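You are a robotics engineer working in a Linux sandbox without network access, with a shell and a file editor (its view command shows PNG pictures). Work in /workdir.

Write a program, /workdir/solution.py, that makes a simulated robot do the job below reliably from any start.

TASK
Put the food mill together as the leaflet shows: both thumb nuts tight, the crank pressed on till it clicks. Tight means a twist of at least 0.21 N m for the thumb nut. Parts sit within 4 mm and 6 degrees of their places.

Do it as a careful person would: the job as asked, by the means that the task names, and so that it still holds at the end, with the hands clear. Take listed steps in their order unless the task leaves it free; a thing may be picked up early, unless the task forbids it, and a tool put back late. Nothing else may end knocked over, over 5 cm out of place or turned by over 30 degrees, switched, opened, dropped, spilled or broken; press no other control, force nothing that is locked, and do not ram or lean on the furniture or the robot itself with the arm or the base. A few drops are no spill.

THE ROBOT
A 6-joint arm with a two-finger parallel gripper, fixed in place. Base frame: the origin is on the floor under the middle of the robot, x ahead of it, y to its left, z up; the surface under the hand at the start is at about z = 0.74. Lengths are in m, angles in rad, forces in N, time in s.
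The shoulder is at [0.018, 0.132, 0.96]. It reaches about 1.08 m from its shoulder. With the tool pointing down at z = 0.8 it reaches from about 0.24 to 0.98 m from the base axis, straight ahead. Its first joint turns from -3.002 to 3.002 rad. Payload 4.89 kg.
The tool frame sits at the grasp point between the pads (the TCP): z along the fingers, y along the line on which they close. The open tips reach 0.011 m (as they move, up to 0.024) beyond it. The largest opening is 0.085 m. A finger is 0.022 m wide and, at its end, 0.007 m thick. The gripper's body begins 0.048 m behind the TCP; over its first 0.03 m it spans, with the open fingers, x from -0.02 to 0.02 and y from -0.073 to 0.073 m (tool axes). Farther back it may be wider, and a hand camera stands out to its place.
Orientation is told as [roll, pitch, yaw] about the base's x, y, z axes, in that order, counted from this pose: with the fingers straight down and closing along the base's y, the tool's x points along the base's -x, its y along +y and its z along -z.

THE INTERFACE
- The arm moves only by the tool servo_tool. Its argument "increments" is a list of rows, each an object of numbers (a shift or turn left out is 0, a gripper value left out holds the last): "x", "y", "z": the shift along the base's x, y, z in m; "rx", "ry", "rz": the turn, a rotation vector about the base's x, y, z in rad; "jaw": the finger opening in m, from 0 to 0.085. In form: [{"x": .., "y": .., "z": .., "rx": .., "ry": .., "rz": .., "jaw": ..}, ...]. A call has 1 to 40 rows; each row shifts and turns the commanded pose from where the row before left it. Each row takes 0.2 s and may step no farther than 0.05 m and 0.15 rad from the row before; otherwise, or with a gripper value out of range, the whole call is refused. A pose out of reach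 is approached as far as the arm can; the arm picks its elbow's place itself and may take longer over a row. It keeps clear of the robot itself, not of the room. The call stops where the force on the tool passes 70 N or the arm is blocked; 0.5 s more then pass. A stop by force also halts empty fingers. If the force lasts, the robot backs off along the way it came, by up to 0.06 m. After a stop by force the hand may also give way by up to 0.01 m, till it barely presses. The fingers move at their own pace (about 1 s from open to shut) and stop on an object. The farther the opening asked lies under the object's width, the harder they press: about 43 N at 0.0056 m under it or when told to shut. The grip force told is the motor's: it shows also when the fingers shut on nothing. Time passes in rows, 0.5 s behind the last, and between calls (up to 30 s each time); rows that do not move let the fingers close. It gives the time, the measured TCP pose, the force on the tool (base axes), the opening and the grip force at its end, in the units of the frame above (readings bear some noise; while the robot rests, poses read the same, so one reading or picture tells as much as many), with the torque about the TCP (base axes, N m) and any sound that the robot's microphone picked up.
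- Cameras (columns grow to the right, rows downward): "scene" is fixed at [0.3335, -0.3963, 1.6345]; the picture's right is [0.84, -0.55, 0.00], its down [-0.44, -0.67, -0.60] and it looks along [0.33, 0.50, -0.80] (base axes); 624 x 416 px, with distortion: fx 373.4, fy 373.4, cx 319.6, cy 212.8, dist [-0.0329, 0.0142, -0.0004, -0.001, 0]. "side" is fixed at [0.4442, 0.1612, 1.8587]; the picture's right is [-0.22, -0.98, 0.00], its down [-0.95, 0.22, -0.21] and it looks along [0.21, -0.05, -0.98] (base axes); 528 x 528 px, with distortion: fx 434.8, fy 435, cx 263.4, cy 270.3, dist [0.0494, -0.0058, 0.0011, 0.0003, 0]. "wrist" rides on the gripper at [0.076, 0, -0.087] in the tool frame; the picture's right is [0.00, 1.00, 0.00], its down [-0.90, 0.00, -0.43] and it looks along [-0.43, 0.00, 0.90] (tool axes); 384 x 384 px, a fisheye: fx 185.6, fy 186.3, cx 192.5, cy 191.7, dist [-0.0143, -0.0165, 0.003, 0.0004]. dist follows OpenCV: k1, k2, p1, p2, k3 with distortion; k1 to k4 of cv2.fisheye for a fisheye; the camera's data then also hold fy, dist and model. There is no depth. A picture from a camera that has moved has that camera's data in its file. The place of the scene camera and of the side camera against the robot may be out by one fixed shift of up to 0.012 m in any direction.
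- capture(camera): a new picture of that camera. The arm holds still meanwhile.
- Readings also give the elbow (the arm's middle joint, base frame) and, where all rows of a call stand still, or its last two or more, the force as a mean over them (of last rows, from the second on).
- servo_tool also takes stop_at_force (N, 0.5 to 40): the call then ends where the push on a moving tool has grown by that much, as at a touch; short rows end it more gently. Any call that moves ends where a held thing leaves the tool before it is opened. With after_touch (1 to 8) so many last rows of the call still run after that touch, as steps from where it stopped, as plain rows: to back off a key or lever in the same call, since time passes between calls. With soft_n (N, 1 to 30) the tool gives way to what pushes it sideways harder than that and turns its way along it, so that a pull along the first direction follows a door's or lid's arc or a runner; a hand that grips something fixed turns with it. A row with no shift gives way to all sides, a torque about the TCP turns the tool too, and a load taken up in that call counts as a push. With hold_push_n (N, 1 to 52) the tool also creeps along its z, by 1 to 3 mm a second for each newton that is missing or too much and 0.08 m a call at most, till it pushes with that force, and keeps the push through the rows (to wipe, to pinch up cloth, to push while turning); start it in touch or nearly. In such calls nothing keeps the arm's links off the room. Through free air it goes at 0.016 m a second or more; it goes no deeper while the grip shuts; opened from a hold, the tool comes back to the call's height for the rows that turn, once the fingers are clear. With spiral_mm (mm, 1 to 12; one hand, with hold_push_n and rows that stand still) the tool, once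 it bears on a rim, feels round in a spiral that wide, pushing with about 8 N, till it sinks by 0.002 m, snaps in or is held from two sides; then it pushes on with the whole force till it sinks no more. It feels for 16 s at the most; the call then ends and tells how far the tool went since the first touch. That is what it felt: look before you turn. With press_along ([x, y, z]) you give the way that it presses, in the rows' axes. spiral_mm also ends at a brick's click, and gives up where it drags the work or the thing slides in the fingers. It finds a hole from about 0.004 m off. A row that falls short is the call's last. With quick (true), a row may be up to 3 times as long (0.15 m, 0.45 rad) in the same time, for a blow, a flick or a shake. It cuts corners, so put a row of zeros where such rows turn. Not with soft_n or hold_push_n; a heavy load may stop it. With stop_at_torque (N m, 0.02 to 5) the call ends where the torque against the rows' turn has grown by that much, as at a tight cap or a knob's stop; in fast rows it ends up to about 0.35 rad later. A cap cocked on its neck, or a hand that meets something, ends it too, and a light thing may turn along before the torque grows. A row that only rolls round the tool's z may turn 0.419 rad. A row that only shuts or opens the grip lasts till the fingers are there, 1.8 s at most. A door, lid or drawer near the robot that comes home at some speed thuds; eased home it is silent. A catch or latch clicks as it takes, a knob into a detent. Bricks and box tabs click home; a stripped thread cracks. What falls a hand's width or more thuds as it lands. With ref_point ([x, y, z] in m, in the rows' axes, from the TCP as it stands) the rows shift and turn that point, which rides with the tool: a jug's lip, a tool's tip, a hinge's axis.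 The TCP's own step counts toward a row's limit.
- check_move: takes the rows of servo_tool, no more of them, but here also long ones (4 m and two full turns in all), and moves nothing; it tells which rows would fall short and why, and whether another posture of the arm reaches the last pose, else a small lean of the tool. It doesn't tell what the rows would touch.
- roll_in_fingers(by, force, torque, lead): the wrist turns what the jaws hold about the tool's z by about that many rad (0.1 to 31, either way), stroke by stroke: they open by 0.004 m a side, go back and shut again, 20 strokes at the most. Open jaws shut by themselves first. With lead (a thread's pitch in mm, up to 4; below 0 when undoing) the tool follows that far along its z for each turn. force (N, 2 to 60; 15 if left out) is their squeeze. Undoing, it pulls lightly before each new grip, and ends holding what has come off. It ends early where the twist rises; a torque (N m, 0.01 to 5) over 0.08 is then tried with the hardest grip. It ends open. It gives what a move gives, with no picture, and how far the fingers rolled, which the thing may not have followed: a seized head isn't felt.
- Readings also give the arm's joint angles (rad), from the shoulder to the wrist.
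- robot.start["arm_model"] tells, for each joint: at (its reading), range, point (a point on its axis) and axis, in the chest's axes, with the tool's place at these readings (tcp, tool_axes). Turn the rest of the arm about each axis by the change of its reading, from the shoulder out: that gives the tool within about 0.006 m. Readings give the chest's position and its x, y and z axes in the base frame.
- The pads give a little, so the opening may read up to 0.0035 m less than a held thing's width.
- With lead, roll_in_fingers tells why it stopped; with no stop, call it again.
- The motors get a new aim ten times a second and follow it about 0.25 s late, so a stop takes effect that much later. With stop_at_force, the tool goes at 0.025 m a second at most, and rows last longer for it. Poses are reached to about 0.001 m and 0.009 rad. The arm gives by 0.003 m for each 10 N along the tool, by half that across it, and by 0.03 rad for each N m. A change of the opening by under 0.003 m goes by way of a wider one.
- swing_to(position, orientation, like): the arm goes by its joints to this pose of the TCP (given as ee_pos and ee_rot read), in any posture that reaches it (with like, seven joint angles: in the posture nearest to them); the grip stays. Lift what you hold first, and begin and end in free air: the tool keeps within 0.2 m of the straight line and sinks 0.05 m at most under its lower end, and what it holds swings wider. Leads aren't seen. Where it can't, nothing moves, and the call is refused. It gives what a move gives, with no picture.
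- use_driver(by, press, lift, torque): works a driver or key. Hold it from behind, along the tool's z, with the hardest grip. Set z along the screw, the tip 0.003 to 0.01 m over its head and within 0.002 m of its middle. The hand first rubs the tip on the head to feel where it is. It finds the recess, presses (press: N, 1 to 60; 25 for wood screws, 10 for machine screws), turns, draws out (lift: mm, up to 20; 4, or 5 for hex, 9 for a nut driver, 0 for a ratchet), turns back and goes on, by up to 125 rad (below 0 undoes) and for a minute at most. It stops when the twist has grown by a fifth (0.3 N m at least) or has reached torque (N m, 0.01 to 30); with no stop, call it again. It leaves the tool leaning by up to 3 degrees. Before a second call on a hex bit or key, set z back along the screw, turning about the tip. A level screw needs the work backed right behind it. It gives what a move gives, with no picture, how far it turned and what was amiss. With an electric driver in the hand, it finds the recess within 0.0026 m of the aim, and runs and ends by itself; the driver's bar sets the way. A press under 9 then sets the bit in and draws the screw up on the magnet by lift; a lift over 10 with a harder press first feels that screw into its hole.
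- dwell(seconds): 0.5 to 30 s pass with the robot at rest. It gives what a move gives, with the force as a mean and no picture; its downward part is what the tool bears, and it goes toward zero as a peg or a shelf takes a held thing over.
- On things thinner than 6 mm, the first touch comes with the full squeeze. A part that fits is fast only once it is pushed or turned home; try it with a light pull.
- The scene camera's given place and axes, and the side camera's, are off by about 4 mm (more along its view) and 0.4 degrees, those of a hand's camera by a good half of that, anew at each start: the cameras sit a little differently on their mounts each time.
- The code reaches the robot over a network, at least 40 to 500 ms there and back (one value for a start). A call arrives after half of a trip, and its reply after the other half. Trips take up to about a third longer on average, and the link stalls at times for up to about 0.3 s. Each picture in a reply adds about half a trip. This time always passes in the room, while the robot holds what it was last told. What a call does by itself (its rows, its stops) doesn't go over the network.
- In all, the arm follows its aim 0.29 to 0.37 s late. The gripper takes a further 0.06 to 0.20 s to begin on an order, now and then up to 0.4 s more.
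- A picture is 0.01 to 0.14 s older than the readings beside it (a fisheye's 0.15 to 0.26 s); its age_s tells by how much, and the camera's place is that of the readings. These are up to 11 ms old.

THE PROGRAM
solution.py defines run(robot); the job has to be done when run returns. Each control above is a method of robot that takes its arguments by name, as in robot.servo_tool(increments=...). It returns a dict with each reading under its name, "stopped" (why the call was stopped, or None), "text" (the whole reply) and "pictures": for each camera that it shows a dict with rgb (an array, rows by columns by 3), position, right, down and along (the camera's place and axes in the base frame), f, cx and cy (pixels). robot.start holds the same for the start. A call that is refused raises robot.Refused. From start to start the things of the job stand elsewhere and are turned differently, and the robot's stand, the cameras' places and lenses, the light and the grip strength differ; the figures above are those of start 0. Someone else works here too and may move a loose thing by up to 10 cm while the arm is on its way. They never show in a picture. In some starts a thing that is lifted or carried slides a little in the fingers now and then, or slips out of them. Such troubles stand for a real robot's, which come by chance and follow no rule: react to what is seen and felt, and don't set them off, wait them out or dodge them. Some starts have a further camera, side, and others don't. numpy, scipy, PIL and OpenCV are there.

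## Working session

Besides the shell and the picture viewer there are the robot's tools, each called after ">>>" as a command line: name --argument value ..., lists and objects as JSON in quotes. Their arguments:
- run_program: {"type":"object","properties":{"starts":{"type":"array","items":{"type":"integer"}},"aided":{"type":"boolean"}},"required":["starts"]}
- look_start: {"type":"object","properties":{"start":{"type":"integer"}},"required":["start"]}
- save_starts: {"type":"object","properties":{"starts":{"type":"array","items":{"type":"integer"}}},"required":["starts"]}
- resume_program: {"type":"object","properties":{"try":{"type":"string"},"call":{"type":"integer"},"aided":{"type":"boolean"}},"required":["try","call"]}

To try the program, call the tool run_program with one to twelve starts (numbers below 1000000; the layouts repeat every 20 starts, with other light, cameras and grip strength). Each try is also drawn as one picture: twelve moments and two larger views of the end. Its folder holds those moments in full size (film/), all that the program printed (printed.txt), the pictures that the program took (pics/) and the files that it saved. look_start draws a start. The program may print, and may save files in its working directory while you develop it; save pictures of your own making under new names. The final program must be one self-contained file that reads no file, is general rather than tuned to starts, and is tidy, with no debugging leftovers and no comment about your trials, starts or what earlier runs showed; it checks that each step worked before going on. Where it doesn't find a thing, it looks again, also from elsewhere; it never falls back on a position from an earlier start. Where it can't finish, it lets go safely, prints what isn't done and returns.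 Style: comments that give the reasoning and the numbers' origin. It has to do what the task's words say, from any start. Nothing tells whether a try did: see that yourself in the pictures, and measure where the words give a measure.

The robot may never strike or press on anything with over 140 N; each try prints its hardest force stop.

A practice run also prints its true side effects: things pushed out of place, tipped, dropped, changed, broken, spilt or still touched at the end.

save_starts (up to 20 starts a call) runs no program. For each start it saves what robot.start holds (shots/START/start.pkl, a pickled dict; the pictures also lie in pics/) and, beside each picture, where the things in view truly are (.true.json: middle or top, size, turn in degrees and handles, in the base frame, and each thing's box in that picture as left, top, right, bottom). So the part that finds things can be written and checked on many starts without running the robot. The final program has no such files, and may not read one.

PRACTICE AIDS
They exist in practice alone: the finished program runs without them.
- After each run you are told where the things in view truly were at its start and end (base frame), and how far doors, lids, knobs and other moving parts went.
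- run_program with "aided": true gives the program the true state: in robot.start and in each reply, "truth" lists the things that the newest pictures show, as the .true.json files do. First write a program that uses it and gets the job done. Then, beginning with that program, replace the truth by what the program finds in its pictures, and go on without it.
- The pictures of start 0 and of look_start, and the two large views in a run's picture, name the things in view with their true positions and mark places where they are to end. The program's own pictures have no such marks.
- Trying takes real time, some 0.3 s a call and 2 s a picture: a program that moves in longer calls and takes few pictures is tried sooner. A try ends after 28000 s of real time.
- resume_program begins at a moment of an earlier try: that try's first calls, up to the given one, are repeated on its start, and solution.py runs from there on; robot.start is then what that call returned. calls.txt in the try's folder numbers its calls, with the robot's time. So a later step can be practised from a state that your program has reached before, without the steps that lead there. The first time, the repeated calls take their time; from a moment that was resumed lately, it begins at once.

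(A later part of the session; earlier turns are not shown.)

```bash
cd /workdir && cat src/50_arm.py src/60_bench.py
```

```text
# ------------------------------------------------------------------ moving

class Setback(Exception):
    """A step did not work out as it was tried."""


ROW_KEYS = ('x', 'y', 'z', 'rx', 'ry', 'rz')
OPEN = 0.085
# Rows of standing still before a picture: the arm follows late, and the picture is up to 0.26 s old.
REST = 2


def between(a, b, share):
    rotation = turn(share * turn_vector(b[:3, :3] @ a[:3, :3].T)) @ a[:3, :3]
    return pose(a[:3, 3] + share * (b[:3, 3] - a[:3, 3]), rotation)


def gap(a, b):
    """The distance and the angle between two poses."""
    return norm(b[:3, 3] - a[:3, 3]), norm(turn_vector(b[:3, :3] @ a[:3, :3].T))


def straight(a, b, step=0.04):
    """The poses of a straight move, one to a row (whose limits are 0.05 m and 0.15 rad)."""
    distance, angle = gap(a, b)
    count = int(max(1, np.ceil(distance / step), np.ceil(angle / min(0.14, 14 * step))))
    return [between(a, b, (k + 1) / count) for k in range(count)]


class Arm:
    """Keeps the commanded pose (aim) beside the measured one (pose), and knows the arm's reach."""

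    def __init__(self, robot):
        self.robot = robot
        start, model = robot.start, robot.start['arm_model']
        chest = pose(start['chest position'], np.transpose(start['chest axes']))
        self.joints = [k for k, axis in enumerate(model['axis']) if norm(axis) > 0.5]
        self.axes = unit(np.array(model['axis'])[self.joints]) @ chest[:3, :3].T
        self.points = apply(chest, np.array(model['point'])[self.joints])
        self.zero = np.array(model['at'])[self.joints]
        self.limits = np.array(model['range'])[self.joints]
        self.tool = chest @ pose(model['tcp'], Rotation.from_matrix(np.transpose(model['tool_axes'])).as_matrix())
        self.base = self.points[0] * (1, 1, 0)
        self.mount = np.eye(4)
        self.sounds = ''
        self.read(start)
        self.reset_aim()

    def reset_aim(self):
        self.aim, self.readings = self.pose, 1

    def read(self, reply):
        self.pose = pose(reply['ee_pos'], Rotation.from_euler('xyz', reply['ee_rot']).as_matrix() @ FINGERS_DOWN)
        self.angles = np.array(reply['joint angles'])[self.joints]
        self.force, self.torque = np.array(reply.get('mean force', reply['wrist_force'])), np.array(reply['ft_torque'])
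        self.opening = reply['grip_width']
        self.sounds += ''.join(line for line in reply['text'].splitlines() if line.startswith('heard'))
        return reply

    def forward(self, angles):
        """The tool's pose at these joint angles, and the joints' axes and points."""
        frame, axes, points = np.eye(4), [], []
        for axis, point, angle in zip(self.axes, self.points, angles - self.zero):
            axes.append(frame[:3, :3] @ axis)
            points.append(apply(frame, point))
            rotation = turn(axis * angle)
            frame = frame @ pose(point - rotation @ point, rotation)
        return frame @ self.tool, np.array(axes), np.array(points)

    def solve(self, target):
        """The joint angles (elbow up) that reach a pose well inside the joints' ranges, or None."""
        angles = self.zero.copy()
        angles[0] += heading(target[:3, 3] - self.base) - heading(self.tool[:3, 3] - self.base)
        for _ in range(25):
            # The last joint only rolls the tool, so the first five are solved for its place and axis.
            tool, axes, points = self.forward(angles)
            miss = np.r_[target[:3, 3] - tool[:3, 3], 0.3 * (target[:3, 2] - tool[:3, 2])]
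            if norm(miss) < 3e-4:
                break
            slope = np.c_[np.cross(axes, tool[:3, 3] - points), 0.3 * np.cross(axes, tool[:3, 2])][:5]
            step = np.linalg.solve(slope @ slope.T + 1e-5 * np.eye(5), slope @ miss)
            angles[:5] += step / max(1, abs(step).max() / 0.4)
        else:
            return None
        roll = angles[5] + heading(tool[:3, :3].T @ target[:3, 0])
        angles[5] = (roll + np.pi) % (2 * np.pi) - np.pi
        # A nearly straight elbow or wrist moves the tool poorly in one direction.
        spare = np.array([0.05, 0.05, 0.2, 0.05, 0.05, 0.06])
        inside = (angles > self.limits[:, 0] + spare) & (angles < self.limits[:, 1] - spare)
        return angles if inside.all() and abs(np.sin(angles[4])) > 0.3 else None

    def outward(self, position):
        return unit((position - self.base) * (1, 1, 0))

    def upright(self, position, yaw=0.0):
        """Fingers straight down; at a yaw of 0 the camera is on the robot's side."""
        return pose(position, turn(Z * (heading(self.outward(position)) + yaw)) @ FINGERS_DOWN)

    def sweep(self, target):
        """Poses from the aim to the target, on which the tool rolls the way round that the last joint allows."""
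        start, last = self.aim, self.solve(target)
        lean = turn_vector(swing(start[:3, 2], target[:3, 2]))
        roll = heading((turn(lean) @ start[:3, :3]).T @ target[:3, 0])
        if last is not None:
            change = last - self.angles
            roll += 2 * np.pi * np.round((change[5] - change[0] - roll) / (2 * np.pi))
        shift = target[:3, 3] - start[:3, 3]
        count = int(max(2, np.ceil(norm(shift) / 0.035), np.ceil(np.hypot(norm(lean), roll) / 0.135)))
        return [pose(start[:3, 3] + s * shift, turn(s * lean) @ start[:3, :3] @ turn(Z * s * roll))
                for s in np.linspace(0, 1, count + 1)]

    def follow(self, poses, jaw=None, rest=0, **options):
        """Runs through the poses, then stands for rest rows. Tells whether it got to the end."""
        rows = []
        for target in poses:
            # Rounded here, so that the aim kept is the very one that the robot adds up.
            step = np.r_[target[:3, 3] - self.aim[:3, 3],
                         turn_vector(target[:3, :3] @ self.aim[:3, :3].T)].round(4)
            self.aim = pose(self.aim[:3, 3] + step[:3], turn(step[3:]) @ self.aim[:3, :3])
            rows.append(dict(zip(ROW_KEYS, step.tolist())))
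        rows += [{'z': 0.0} for _ in range(rest)]
        if jaw is not None:
            rows[0]['jaw'] = float(np.clip(jaw, 0, OPEN))
        for first in range(0, len(rows), 40):
            reply = self.read(self.robot.servo_tool(increments=rows[first:first + 40], **options))
            if reply['stopped'] or 'short' in reply['text']:
                self.reset_aim()
                return False
        if poses and rest and norm(self.force[:2]) < 1.5 and abs(self.force[2]) < 3.5:
            # In free air the tool ends anywhere within a millimetre of the true aim, so the readings are averaged.
            self.readings = min(self.readings + 1, 3)
            self.aim = between(self.aim, self.pose, 1 / self.readings)
        return True

    def move(self, target, step=0.04, **options):
        return self.follow(straight(self.aim, target, step), **options)

    def feel(self, target, force, step=0.01):
        """Goes straight to a pose, unless the push grows by force first. Tells whether it got there."""
        start, readings = self.aim, self.readings
        if self.move(target, step, rest=REST, stop_at_force=force):
            return True
        way = target[:3, 3] - start[:3, 3]
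        self.aim = between(start, target, np.clip((self.pose - start)[:3, 3] @ way / (way @ way + 1e-12), 0, 1))
        self.readings = readings
        self.follow([], rest=REST)
        return False

    def grip(self, opening):
        self.follow([], jaw=opening, rest=REST)

    def roll(self, angle, **options):
        """Screws what is between the fingers. Tells whether they rolled all the way."""
        reply = self.read(self.robot.roll_in_fingers(by=angle, **options))
        self.reset_aim()
        return not reply['stopped']

    def twist(self, angle):
        """Rolls the downward tool a little, and gives the torque against that.

        The hand yields by a third of what a side force bends the arm, so that it follows the thing's own axis.
        """
        self.move(pose(0.05 * MM * self.force * (1, 1, 0)) @ self.aim @ spin(Z * angle))
        return self.torque[2]

    def look(self, camera='wrist'):
        picture = self.robot.capture(camera=camera)['pictures'][camera]
        return View(picture, self.mount, self.pose, self.opening) if camera == 'wrist' else View(picture)


# --------------------------------------------------------------- the table

# Heights over the table: of a board, of the other things that have no model, and of the tallest part.
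BOARD, CLUTTER, TALLEST = 0.011, 0.055, 0.17
# From the first height the hand camera shows a quarter of the table; under the second the wrist clears the shelf.
OVERVIEW, CEILING = 0.24, 0.34
HEADROOM = 0.022
# The table stands in a corner, with walls at least 0.21 m behind the leaflet's foot and 0.67 m to its left.
BACK_WALL, LEFT_WALL, RIGHT_END = 0.19, 0.65, -0.72
HOUSING = 0.065
# A true match agrees by 0.6 or more, the best chance match by under 0.5. A shape as large
# as the stand, or one that is tried at a single place, hardly reaches 0.25 by chance.
PRESENT, LIKELY, SURE = 0.3, 0.42, 0.5


class Thing:
    def __init__(self, kind):
        self.kind, self.name, self.shape = kind, kind.name, kind.shape
        self.at = None       # its pose, while it is loose and its place is known
        self.seated = None   # its pose on the stand, once it is part of the mill
        self.misses = []     # poses of the hand at which it could not be gripped
        self.needed = PRESENT if kind is STAND else SURE   # the agreement at which it counts as found

    @property
    def centre(self):
        return apply(self.at, self.shape.centre)

    @property
    def skin(self):
        return apply(self.at, self.shape.skin)


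class Bench:
    """Knows where things are, and moves the hand about among them.

    The mill begins as the bare stand; each part that is put on becomes a piece of its shape.
    """

    def __init__(self, robot):
        self.arm = Arm(robot)
        self.level = 0.74
        self.leaflet, self.mill = Thing(LEAFLET), Thing(STAND)
        self.mill.seated = pose()
        self.parts = [Thing(kind) for kind in (BOWL, HOPPER, DISC, ROTOR, BAR, NUT, NUT, CRANK)]
        self.fittings = np.zeros((0, 3))   # points on the boards and the dish
        self.free_spots = []               # (middle, radius) of flat places to set a part down on
        self.held = self.hold = None       # the part in the fingers, and its pose in the tool frame

    @property
    def table(self):
        """The table's frame, on the floor under the leaflet, which stands at its back and about in its middle."""
        return raised(self.leaflet.at, -self.leaflet.at[2, 3])

    def placed(self, but=None):
        return [thing for thing in [self.leaflet, self.mill] + self.parts
                if thing.at is not None and thing not in (self.held, but)]

    def obstacles(self, but=None):
        return np.vstack([np.zeros((0, 3))] + [thing.skin for thing in self.placed(but)])

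    def taken(self, thing, at):
        """Whether a thing at this pose would be where another one is: in its very skin, or pierced by it."""
        shape = thing.shape
        for other in self.placed(but=thing):
            if norm(other.centre - apply(at, shape.centre)) < other.shape.radius + shape.radius:
                relative = inverse(other.at) @ at
                distances, nearest = other.shape.tree.query(apply(relative, shape.skin), distance_upper_bound=3 * MM)
                close = distances < np.inf
                alike = (other.shape.skin_normals[nearest[close]] @ relative[:3, :3] * shape.skin_normals[close]).sum(1) > 0
                inside = shape.depths(apply(inverse(relative), other.shape.skin)) > 2.5 * MM
                if alike.sum() > 0.25 * len(close) or inside.sum() > 0.01 * len(close):
                    return True
        return False

    def off_walls(self, points, room):
        """Which points keep so much room from the walls, as far as those are known."""
        if self.leaflet.at is None:
            return np.ones(len(points), bool)
        x, y, _ = apply(inverse(self.table), points).T
        return (x + room < BACK_WALL) & (y + room < LEFT_WALL) & (y - room > RIGHT_END)

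    def housings(self, hand):
        """The middles of the wrist's three housings; None if the hand is out of reach or too near a wall."""
        angles = self.arm.solve(hand) if hand[2, 3] < self.level + CEILING else None
        if angles is None:
            return None
        wrist = np.vstack([self.arm.forward(angles)[2][3:5], apply(hand, Z * -0.242)])
        camera_and_palm = apply(hand, [(0.04, 0, -0.1), (0, 0, -0.04)])
        return wrist if self.off_walls(np.vstack([wrist, camera_and_palm]), HOUSING).all() else None

    def clearance(self, hand, opening, points):
        """The least gap between the hand and the points or the table; below 0 if the arm can't be there."""
        wrist = self.housings(hand)
        if wrist is None:
            return -1.0
        heights = apply(hand, box_corners(hand_boxes(opening)))[..., 2] - self.level
        # Only the pads and their backings may go lower than a board.
        return min(heights.min(), heights[4:].min() - BOARD, room_round(hand, opening, points),
                   wrist[:, 2].min() - self.level - CLUTTER - HOUSING,
                   norm(points - wrist[:, None]).min(initial=1) - HOUSING)

    def relief(self, floor=CLUTTER):
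        """A map of the heights of all things, in cells of 1 cm."""
        points, tops = self.obstacles(), np.full((300, 300), self.level + floor)
        np.maximum.at(tops, cells(points), points[:, 2])
        return tops

    def rise(self, hand, relief, berth=0.02):
        """How far a pose must rise for the hand and its load to be over everything within the berth."""
        corners = box_corners(hand_boxes(self.arm.opening if self.held else OPEN))
        body = ((corners[:, None] + corners[:, :, None]) / 2).reshape(-1, 3)
        if self.held:
            body = np.vstack([body, apply(self.hold, self.held.shape.skin[::5])])
        body, wrist = apply(hand, body), self.housings(hand)
        if wrist is not None:
            underside = HOUSING * unit(lattice(1.5, 1, (-0.6,)))
            body = np.vstack([body, *(wrist[:, None] + underside)])
        tops = ndimage.maximum_filter(relief, 1 + 2 * round(berth / 0.01))
        return max(0, (tops[cells(body)] + HEADROOM - body[:, 2]).max())

    def within_reach(self, hand, relief):
        """The pose, lifted over what is there and drawn in (or out) till the arm can be there; else None."""
        way = self.arm.outward(hand[:3, 3]) * np.sign(0.55 - norm(hand[:2, 3] - self.arm.base[:2]))
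        for shift in np.arange(0, 0.25, 0.02):
            tried = pose(way * shift) @ hand
            tried = raised(tried, self.rise(tried, relief, 0.03))
            if self.housings(tried) is not None:
                return tried
        return None

    def crosses_mill(self, path):
        """Whether a load would pass over the mill for nothing. What fell in under the bar could not be got out."""
        if not self.held:
            return False
        distances = norm((np.array(path) @ self.hold - self.mill.at)[:, :2, 3])
        return distances.min() < min(0.08, distances[[0, -1]].min() - 0.01)

    def route(self, target):
        """A way that rises once and sinks once; bowed where that keeps it lower, in reach or off the mill."""
        arm, options = self.arm, []
        way = arm.sweep(target)
        unfound = self.mill.at is None or any(part.at is None and part.seated is None for part in self.parts)
        relief = self.relief(TALLEST if unfound and gap(arm.aim, target)[0] > 0.22 else CLUTTER)
        for bow, bearing in ((0, 0), (0.06, 180), (0.12, 180), (0.2, 180), (0.08, 0), (0.18, 90), (0.18, -90)):
            path = [pose(turn(Z * bearing * DEG) @ arm.outward(hand[:3, 3]) * bow * np.sin(share)) @ hand
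                    for hand, share in zip(way, np.linspace(0, np.pi, len(way)))]
            places = np.array([hand[:3, 3] for hand in path])
            # Away from its ends the way keeps 10 cm off, as things may have been moved that far.
            berths = 0.02 + 0.4 * norm(places[:, None, :2] - places[[0, -1], :2]).min(1).clip(0, 0.2)
            needed = places[:, 2] + [self.rise(hand, relief, berth) for hand, berth in zip(path, berths)]
            tops = np.minimum(np.maximum.accumulate(needed), np.maximum.accumulate(needed[::-1])[::-1])
            path = [raised(hand, up) for hand, up in zip(path, tops - places[:, 2])]
            faults = sum(self.housings(hand) is None for hand in path) + 0.2 * self.crosses_mill(path)
            options.append((faults + tops.max() + 0.4 * bow, path))
            if not faults and tops.max() < places[[0, -1], 2].max() + 0.03:
                break
        path = min(options, key=lambda option: option[0])[1]
        return [arm.aim] + [hand for hand in path if self.housings(hand) is not None] + [target]

    def travel(self, target, jaw=None):
        path = self.route(target)
        rows = [hand for a, b in zip(path, path[1:]) if sum(gap(a, b)) > 1e-5 for hand in straight(a, b, 0.048)]
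        if not self.arm.follow(rows, jaw=jaw, rest=REST):
            raise Setback('the arm stopped on its way')


def cells(points):
    return tuple(np.round(points[:, :2] / 0.01 + 150).astype(int).clip(0, 299).T)
```

```bash
cd /workdir && cat src/65_eyes.py; cat dev/spy.py; cat dev/n4.py dev/brief.sh dev/seg.sh
```

```text
# ----------------------------------------------------------------- looking

class Eyes(Bench):
    """Finds things with the hand camera."""

    def __init__(self, robot):
        super().__init__(robot)
        # Each survey is taken from slightly other places, and so sees behind other things.
        self.staggers = itertools.cycle((0, 0.05, -0.08, 0.09, -0.04))

    def look(self):
        """A picture of the hand camera that knows what the hand holds."""
        view = self.arm.look()
        if self.held:
            view.load = [(self.held.shape, self.arm.pose @ self.hold)]
        return view

    def look_from(self, hands):
        """Pictures from those of the poses that the arm can come near to."""
        views = []
        for hand in hands:
            hand = self.within_reach(hand, self.relief())
            if hand is not None:
                self.travel(hand, jaw=None if self.held else OPEN)
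                views.append(self.look())
        if not views:
            raise Setback('no place to look from is within reach')
        return views

    def find_table(self):
        """Finds the leaflet, which gives the table's frame."""
        arm = self.arm
        views = [View(arm.robot.start['pictures']['scene'])]
        # The scene camera is aimed at the work, so it tells roughly in which direction to look.
        eye, along = views[0].eye, views[0].frame[:3, 2]
        ahead = arm.outward(eye + along * (self.level - eye[2]) / along[2])
        tiles = lattice(1.2, TILE, (self.level,))
        tiles = tiles[(tiles @ ahead > 0.45) & (norm(tiles[:, :2]) < 1.15)] + arm.base
        facing = LEAFLET.usual[LEAFLET.usual[:, :, 0] @ ahead > np.cos(50 * DEG)]
        for bearing in (0, -25, 25, None):
            for score, at in self.leads(self.leaflet, facing, tiles, views, 20):
                if score > (PRESENT if bearing is None else LIKELY):
                    self.leaflet.at = at
                    return
            if bearing is not None:
                lookout = arm.base + turn(Z * bearing * DEG) @ ahead * 0.45 + Z * (self.level + OVERVIEW)
                views = self.look_from([arm.upright(lookout)]) + [arm.look('scene')]
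        raise Setback('the leaflet is not to be seen')

    def survey(self):
        """Pictures of the whole table, in two rows that keep well away from the walls at its ends."""
        spots = [(-0.27, y) for y in (0.3, 0.07, -0.16, -0.39)] + [(-0.05, y) for y in (-0.39, -0.18, 0.05, 0.28)]
        if apply(inverse(self.table), self.arm.aim[:3, 3])[1] < 0:
            spots = spots[3::-1] + spots[:3:-1]
        stagger = next(self.staggers)
        lookouts = apply(self.table, [(x - abs(stagger), y + stagger, self.level + OVERVIEW) for x, y in spots])
        views = self.look_from([self.arm.upright(lookout) for lookout in lookouts])
        self.leaflet.at = fit(LEAFLET.shape, self.leaflet.at, views, (12, 8, 6, 4, 3, 2, 1), LEVEL)
        # The leaflet's drawings must not be taken for the parts.
        for view in views:
            view.cover(apply(self.leaflet.at, LEAFLET.shape.corners))
        return views

    def table_tiles(self):
        """Places all over the table, at a height between its top and that of the boards."""
        tiles = lattice(0.6, TILE, (self.level + BOARD / 2,))
        return apply(self.table, tiles[(tiles[:, 0] > -0.58) & (tiles[:, 0] < BACK_WALL)])

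    def leads(self, thing, rotations, tiles, views, tries=50):
        """(agreement, pose) matches for a thing, the best first, where no other thing is."""
        found = []
        for view in views:
            view.screens = []
        for score, at in search(thing.shape, rotations, tiles, views, tries, FREE if thing in self.parts else LEVEL):
            skin = apply(at, thing.shape.skin)
            if skin[:, 2].min() > self.level - 0.03 and self.off_walls(skin, HOUSING).any() and not self.taken(thing, at):
                # Things of the job are seldom where the downward hand can't reach them.
                far = thing in self.parts and norm((at[:3, 3] - self.arm.base)[:2]) > 0.98
                found.append((score * (0.85 if far else 1), at))
        return sorted(found, key=lambda lead: -lead[0])

    def take_stock(self):
        """Surveys the table, notes the likely place of everything, and calibrates the hand camera."""
        if self.leaflet.at is None:
            self.find_table()
        things = [self.mill] + self.parts
        for thing in things:
            thing.at = None
        views = self.survey()
        for thing in things:
            for score, at in self.leads(thing, thing.kind.usual, self.table_tiles(), views)[:1]:
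                note(thing.name, score, at[:3, 3])
                if score > (PRESENT if thing is self.mill else LIKELY):
                    thing.at = at
        if self.mill.at is None:
            raise Setback('the stand is not to be seen')
        self.calibrate(views)
        self.find_fittings(views)

    def calibrate(self, far_views):
        """Finds how the hand camera sits on its mount, from pictures of the stand all round."""
        stand, centre = self.mill, self.mill.centre
        views = self.look_from([self.arm.upright(centre, yaw * DEG) @ spin(Y * lean * DEG) @ pose((-0.03, 0, -0.14))
                                for yaw, lean in ((-140, 15), (-70, -15), (0, -20), (70, 20), (140, -15))])
        if not self.find_near(stand, centre, views):
            raise Setback('the stand is no longer there')
        unmoved = norm((stand.centre - centre)[:2]) < 8 * MM
        stand.at = fit_mount(stand.shape, stand.at, views + far_views if unmoved else views)
        note('mount', self.arm.mount[:3, 3], turn_vector(self.arm.mount[:3, :3]), 'stand', stand.at[:3, 3], unmoved, [round(edge_agreement(stand.shape, stand.at, [view]), 2) for view in views])
        if min(edge_agreement(stand.shape, stand.at, [view]) for view in views) < PRESENT:
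            self.arm.mount = np.eye(4)
            raise Setback('the pictures of the stand do not agree')
        self.level = stand.at[2, 3]

    def find_fittings(self, views):
        """Notes the two boards, the pegs on one of them and the dish, which can all be in the fingers' way.

        The other board is a flat place to set things down on.
        """
        found = []
        for kind in (PLANK, PLANK, DISH):
            tiles = [tile - Z * BOARD / 2 for tile in self.table_tiles()
                     if all(norm(tile - at[:3, 3]) > 0.15 for _, at in found)]
            found += [(kind.shape, at) for score, at in search(kind.shape, kind.usual, tiles, views, 20, SLIDING)[:1]
                      if score > PRESENT]
        racks = [at @ spin(Z * flip) for shape, at in found if shape is PLANK.shape for flip in (0, np.pi)]
        racks.sort(key=lambda at: edge_agreement(PEGS, at, nearest_views(views, at[:3, 3], 4)))
        note('fittings', len(found), [round(edge_agreement(PEGS, at, nearest_views(views, at[:3, 3], 4)), 2) for at in racks], [at[:2, 3] for at in racks[-1:]], [round(heading(at[:3, 0]) / DEG) for at in racks[-1:]])
        found += [(PEGS, at) for at in racks[-1:]]
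        for plain in [at for at in racks if gap(at, racks[-1])[0] > 0.15][:1]:
            self.free_spots = [(apply(plain, spot), 0.14 - abs(spot).max()) for spot in lattice(0.105, 0.07, (0.01,))]
        self.fittings = np.vstack([self.fittings] + [apply(at, shape.skin) for shape, at in found])

    def views_round(self, centre, radius, yaw=0.0):
        """Three close pictures of a place from different sides, with the hand turned about as yaw says.

        The camera is 76 mm from the TCP; the fingers hide nothing that lies right under it.
        """
        side, relief, options = 0.06 + 0.3 * radius, self.relief(), []
        for tried in np.arange(-135, 136, 45) * DEG:
            over = self.arm.upright(centre + Z * (0.07 + 0.5 * radius), tried)
            wanted = [over @ pose((x - 0.075, y, 0)) for x, y in ((0, side), (side, 0), (0, -side))]
            hands = [self.within_reach(hand, relief) for hand in wanted]
            shifts = sum(1 if b is None else gap(a, b)[0] for a, b in zip(wanted, hands))
            options.append((shifts + 0.01 * abs(tried - yaw), wanted))
        hands = min(options, key=lambda option: option[0])[1]
        nearer_first = gap(self.arm.aim, hands[0])[0] < gap(self.arm.aim, hands[2])[0]
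        return self.look_from(hands if nearer_first else hands[::-1])

    def screened(self, views, thing, centre):
        """The views, told of the other things near a place, which may hide a part of this one."""
        for view in views:
            view.screens = [(other.shape, other.at) for other in self.placed(but=thing)
                            if norm(other.centre - centre) < other.shape.radius + 0.12]
        return views

    def find_near(self, thing, centre, views):
        """Looks for a thing, in any attitude, within 18 cm of a place. Tells whether it is found."""
        leads, kind = [(0, pose())], thing.kind
        for half, tries in ((TILE, 16), (3 * TILE, 40)):
            tiles = lattice(half, TILE) + (*centre[:2], self.level + BOARD / 2)
            if thing is not self.mill:
                # Over the stand, a part may have come to lie at any height.
                over = tiles[(abs(apply(inverse(self.mill.at), tiles)[:, :2]) < (0.13, 0.09)).all(1)]
                tiles = np.vstack([tiles] + [over + Z * height for height in np.arange(0.015, TALLEST, 0.015)])
            poses = [at for _, at in self.leads(thing, kind.anyhow, tiles, views, tries)[:8]]
            poses += [fit(thing.shape, other, views, (2, 1.5, 1, 1)) for at in poses[:3] for other in kind.lookalikes(at)]
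            leads += [(kind.odds(at) * agreement(thing.shape, at, self.screened(views, thing, at[:3, 3])), at)
                      for at in poses]
            note('  near', thing.name, [(round(s, 2), at[:3, 3].round(4).tolist(), round(tilt_of(at) / DEG)) for s, at in sorted(leads[1:], key=lambda l: -l[0])[:2]])
            score, at = max(leads, key=lambda lead: lead[0])
            score /= kind.odds(at)
            if score > thing.needed + 0.1:
                break
        if score > thing.needed:
            thing.at = at
        return score > thing.needed

    def likely_places(self, thing):
        """Where to look for a thing: twice at its last place, then at the best matches of new surveys."""
        if thing.at is not None:
            yield from [thing.centre] * 2
        tried = []
        for most in (3, 7):
            for _, at in self.leads(thing, thing.kind.anyhow, self.table_tiles(), self.survey(), 80):
                centre = apply(at, thing.shape.centre)
                if len(tried) < most and all(norm(centre - other) > 0.05 for other in tried):
                    tried.append(centre)
                    yield centre

    def locate(self, thing):
        """Measures a thing's pose from close by, and gives the pictures."""
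        for centre, yaw in zip(self.likely_places(thing), itertools.cycle((0, 90 * DEG, -90 * DEG))):
            for _ in range(3):
                views = self.views_round(centre, thing.shape.radius, yaw)
                if not self.find_near(thing, centre, views):
                    break
                if norm(thing.centre - centre) < 0.03:
                    return views
                centre = thing.centre
            if thing is not self.mill:
                thing.at = None
        # It may lie half hidden or mirror its surroundings, so the next search asks a little less.
        thing.needed -= 0.04 * (thing.needed > LIKELY)
        raise Setback(f'the {thing.name} is not to be seen')

import pickle as _pk, time as _time, traceback as _tb
np.set_printoptions(precision=4, suppress=True, linewidth=200, legacy='1.25')
_USUAL = ('time_s', 'ee_pos', 'ee_rot', 'wrist_force', 'ft_torque', 'grip_width', 'grasp_force', 'joint angles', 'elbow', 'joints allow', 'chest ', 'taken', 'mean force')
_log = open('log.txt', 'w')
import builtins as _b
def log(*a): _b.print(*a, file=_log, flush=True)
print = log
class Spy:
    def __init__(s, robot):
        s.r = robot; s.start = robot.start; s.Refused = robot.Refused; s.last = robot.start; s.n = 0; s.shots = []; s.tag = ''
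    def __getattr__(s, name):
        def call(**kw):
            d = getattr(s.r, name)(**kw); s.n += 1
            if 'ee_pos' in d: s.last = d
            for c, p in d['pictures'].items():
                l = s.last
                s.shots.append(dict(p, cam=c, n=s.n, tag=s.tag, p=np.array(l['ee_pos']), R=Rotation.from_euler('xyz', l['ee_rot']).as_matrix() @ FINGERS_DOWN, jaw=l['grip_width'], truth=d.get('truth')))
            a = {k: v for k, v in kw.items() if k != 'increments'}
            if 'increments' in kw:
                a['n'] = len(kw['increments']); a['d'] = [round(sum(r.get(k, 0) for r in kw['increments']) * 1e3, 1) for k in 'xyz']
                if 'jaw' in kw['increments'][0]: a['jaw'] = round(kw['increments'][0]['jaw'], 4)
            log(f'#{s.n}', name[:5], a, *([d['time_s'], d['ee_pos'], 'F', d['wrist_force'], d.get('mean force', ''), 'T', d['ft_torque'], 'w', d['grip_width'], d['grasp_force']] if 'ee_pos' in d else []),
                ' | '.join(l for l in d['text'].split('\n') if not l.startswith(_USUAL)))
            return d
        return call
_run = run
def run(robot):
    global SPY
    SPY = Spy(robot); t = _time.process_time()
    try: _run(SPY)
    except BaseException: log(_tb.format_exc()); _b.print('EXC', _tb.format_exc().splitlines()[-1])
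    finally:
        _pk.dump(SPY.shots, open('shots.pkl', 'wb')); log('cpu', _time.process_time() - t)
note = log
def mark(thing, at, b):
    L = [(thing.name, at)] + ([(p.name, at @ p.seated) for p in b.parts if p.seated is not None] if thing is b.mill else [])
    SPY.shots[-1].setdefault('fits', []).extend(L); SPY.shots[-1]['mount'] = b.arm.mount.copy(); return ''
def dump(b):
    T = [b.leaflet, b.mill] + b.parts
    _pk.dump(dict(mount=b.arm.mount, level=b.level, table=b.table, things=[(t.at, t.seated) for t in T], aim=b.arm.aim, start=SPY.start, spots=b.free_spots), open(f'state{SPY.n}.pkl', 'wb')); return f'STATE {SPY.n}'
def resume(path, call=None, near=None):
    """makes the program go on from a dumped state"""
    d = _pk.load(open(path, 'rb')); init = Job.__init__; put = Job.put_on
    def make(b, robot):
        now = robot.start; robot.start = d['start']; init(b, robot); b.arm.read(now); b.arm.aim = d['aim']; b.arm.readings = 8
        b.arm.mount = d['mount']; b.level = d['level']; b.free_spots = d['spots']; robot.n = int(path.split('state')[-1][:-4])
        for t, (at, seated) in zip([b.leaflet, b.mill] + b.parts, d['things']):
            t.at, t.seated = at, seated
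            if seated is not None and t is not b.mill: b.mill.shape = joined([(b.mill.shape, pose()), (t.shape, seated)])
        if call: b.arm.reset_aim(); robot.n = call
        if near: [p for p in b.parts if p.seated is None][0].at = pose(near)
        b.free_spots = [q if isinstance(q, tuple) else (q, .13 if k == 4 else .07) for k, q in enumerate(b.free_spots)]
    Job.__init__ = make; Job.take_stock = lambda *a: None; Job.put_on = lambda b, p, s: p.seated is None and put(b, p, s)
def drops(names, p=1.0, lo=0.1, hi=0.85):
    """practice: lets each of these parts fall once on its way to the mill"""
    follow, bring, rng, done, due = Arm.follow, Job.bring, np.random.default_rng(), set(), []
    def b(job, seat):
        if job.held.name in names and id(job.held) not in done:
            done.add(id(job.held))
            if rng.random() < p: due.append(rng.uniform(lo, hi))
        return bring(job, seat)
    def f(arm, poses, **kw):
        if not due or len(poses) < 3: return follow(arm, poses, **kw)
        follow(arm, poses[:max(1, int(due.pop() * len(poses)))]); log('FORCED DROP', arm.pose[:3, 3])
        follow(arm, [], jaw=arm.opening + 0.02, rest=2); follow(arm, [], jaw=0, rest=2); return False
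    Job.bring, Arm.follow = b, f
def resume_any(cases):
    """picks the case whose logged time at that call is nearest to the robot's"""
    global run
    inner = run
    def run(robot):
        import glob, re
        def when(c):
            l = [l for l in open(f'/workdir/runs/{c[0]}/log.txt') if l.startswith(f'#{c[1]} ')][0]
            return float(l.split('} ')[1].split()[0])
        c = min(cases, key=lambda c: abs(when(c) - robot.start['time_s']))
        f = max((f for f in glob.glob(f'/workdir/runs/{c[0]}/state*.pkl') if int(f.split('state')[-1][:-4]) <= c[1]), key=lambda f: int(f.split('state')[-1][:-4]))
        resume(f, c[1], c[2]); inner(robot)
from env import *
C=pickle.load(open('nutcases.pkl','rb'))
class R: pass
def load(run,n):
    fs=sorted(glob.glob(f'/workdir/runs/{run}/state*.pkl'),key=lambda f:int(f.split('state')[-1][:-4]))
    f=[f for f in fs if int(f.split('state')[-1][:-4])<n][-1]
    d=pickle.load(open(f,'rb')); r=R(); r.start=d['start']; b=Job(r)
    b.arm.mount = d['mount']; b.level = d['level']; b.free_spots = [q if isinstance(q, tuple) else (q, .13 if k == 4 else .07) for k, q in enumerate(d['spots'])]
    for t, (at, seated) in zip([b.leaflet, b.mill] + b.parts, d['things']):
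        t.at, t.seated = at, seated
        if seated is not None and t is not b.mill: b.mill.shape = joined([(b.mill.shape, pose()), (t.shape, seated)])
    return b,[p for p in b.parts if p.seated is None][0]
if __name__=='__main__':
  import env; env.note=lambda *a:None
  for run,n,S,M,at in C[int(sys.argv[1])::2]:
    V=[toview(s,M) for s in S[:3]]; b,p=load(run,n)
    ok=b.find_near(p,apply(at,NUT.shape.centre),V)
    print(run,n,'was %.4f %3.0f'%(apply(at,NUT.shape.corners)[:,2].min(),tilt_of(at)/DEG),ok,'now %.4f %3.0f'%(apply(p.at,NUT.shape.corners)[:,2].min(),tilt_of(p.at)/DEG),flush=True)
#!/bin/bash
# short view of runs: only what is unusual
for d in "$@"; do echo "== $d"; python3 - $d <<'PY'
import sys,re
L=open(sys.argv[1]+'/log.txt').read().splitlines(); out=[]; n=0; pecks=downs=0; last=''
for l in L:
    if l.startswith('#'):
        n=l.split()[0]
        if ('heard' in l and 'snap' not in l) or 'left' in l or 'short' in l or 'blocked' in l: out.append('   '+n+' '+l[l.rindex(' w '):][:150])
        continue
    if l.startswith('PART'): tw=''; pecks=downs=0; st=l.split()[-1]; continue
    if l.startswith('  peck'): pecks+=1; continue
    if l.startswith('  down'): downs+=1; continue
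    if l.startswith('PLACED'): last=l[7:]; continue
    if l.endswith('is on.') and not last: continue
    if l.endswith('is on.') and pecks<2 and downs<2 and 'tw' not in tw and float(last.split()[-1])>.6: continue
    if l.startswith('The food mill is'): out.append('DONE'); continue
    if l.endswith('is on.'): out.append(f'{st}: '+re.sub(' +',' ',last).replace('edge ','e')+tw+(f' pecks {pecks}' if pecks>1 else '')+(f' downs {downs}' if downs>1 else '')); continue
    if l.startswith('  hold'):
        if 'WIDE' in l: out.append(n+l)
        continue
    if l.startswith('  twist'): tw+=' tw'+'/'.join(l.split()[1:3]); continue
    if l.startswith('  shove'): tw+=' '+re.sub(' +',' ',l[2:l.index(']')+1]); continue
    if l.startswith(('fittings 3','The thumb nut bears','mount')): continue
    if l.startswith('  mill'):
        if float(l.split()[-3])<.5: out.append(n+l)
        continue
    if l.startswith('  hover'):
        if float(l.split()[-1])<.42: out.append(n+l)
        continue
    if l.startswith('  near'):
        m=re.search(r'\(([\d.]+)',l)
        if (not m or float(m.group(1))<(.4 if 'stand' in l else .6)) and not (out and out[-1].startswith(n+'  near')): out.append(n+l.split('), (')[0])
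        continue
    if l.startswith(('  centre','cpu')): continue
    if l.startswith('  grasp'):
        if float(l.split()[1])>7 and 'None' not in l: out.append(n+' grasp %.1f '%float(l.split()[1])+' '.join(l.split()[2:]))
        continue
    m=re.match(r'[a-z ]+ (0\.\d+) \[',l)
    if m and float(m.group(1))>.5: continue
    out.append((n+' ' if l.startswith('Setback') else '')+l[:170])
print('\n'.join(out[:70]))
PY
done
#!/bin/bash
# seg.sh run from to
awk -v a=$2 -v b=$3 '/^#[0-9]+ /{n=substr($1,2)+0} n>=a && n<=b' /workdir/runs/$1/log.txt | grep -v ' captu ' | sed -E "s/'//g; s/stop_at_force/saf/; s/the commanded pose is now the measured one//; s/ F \[[^]]*\]//; s/ +/ /g" | cut -c1-${4:-200}
```

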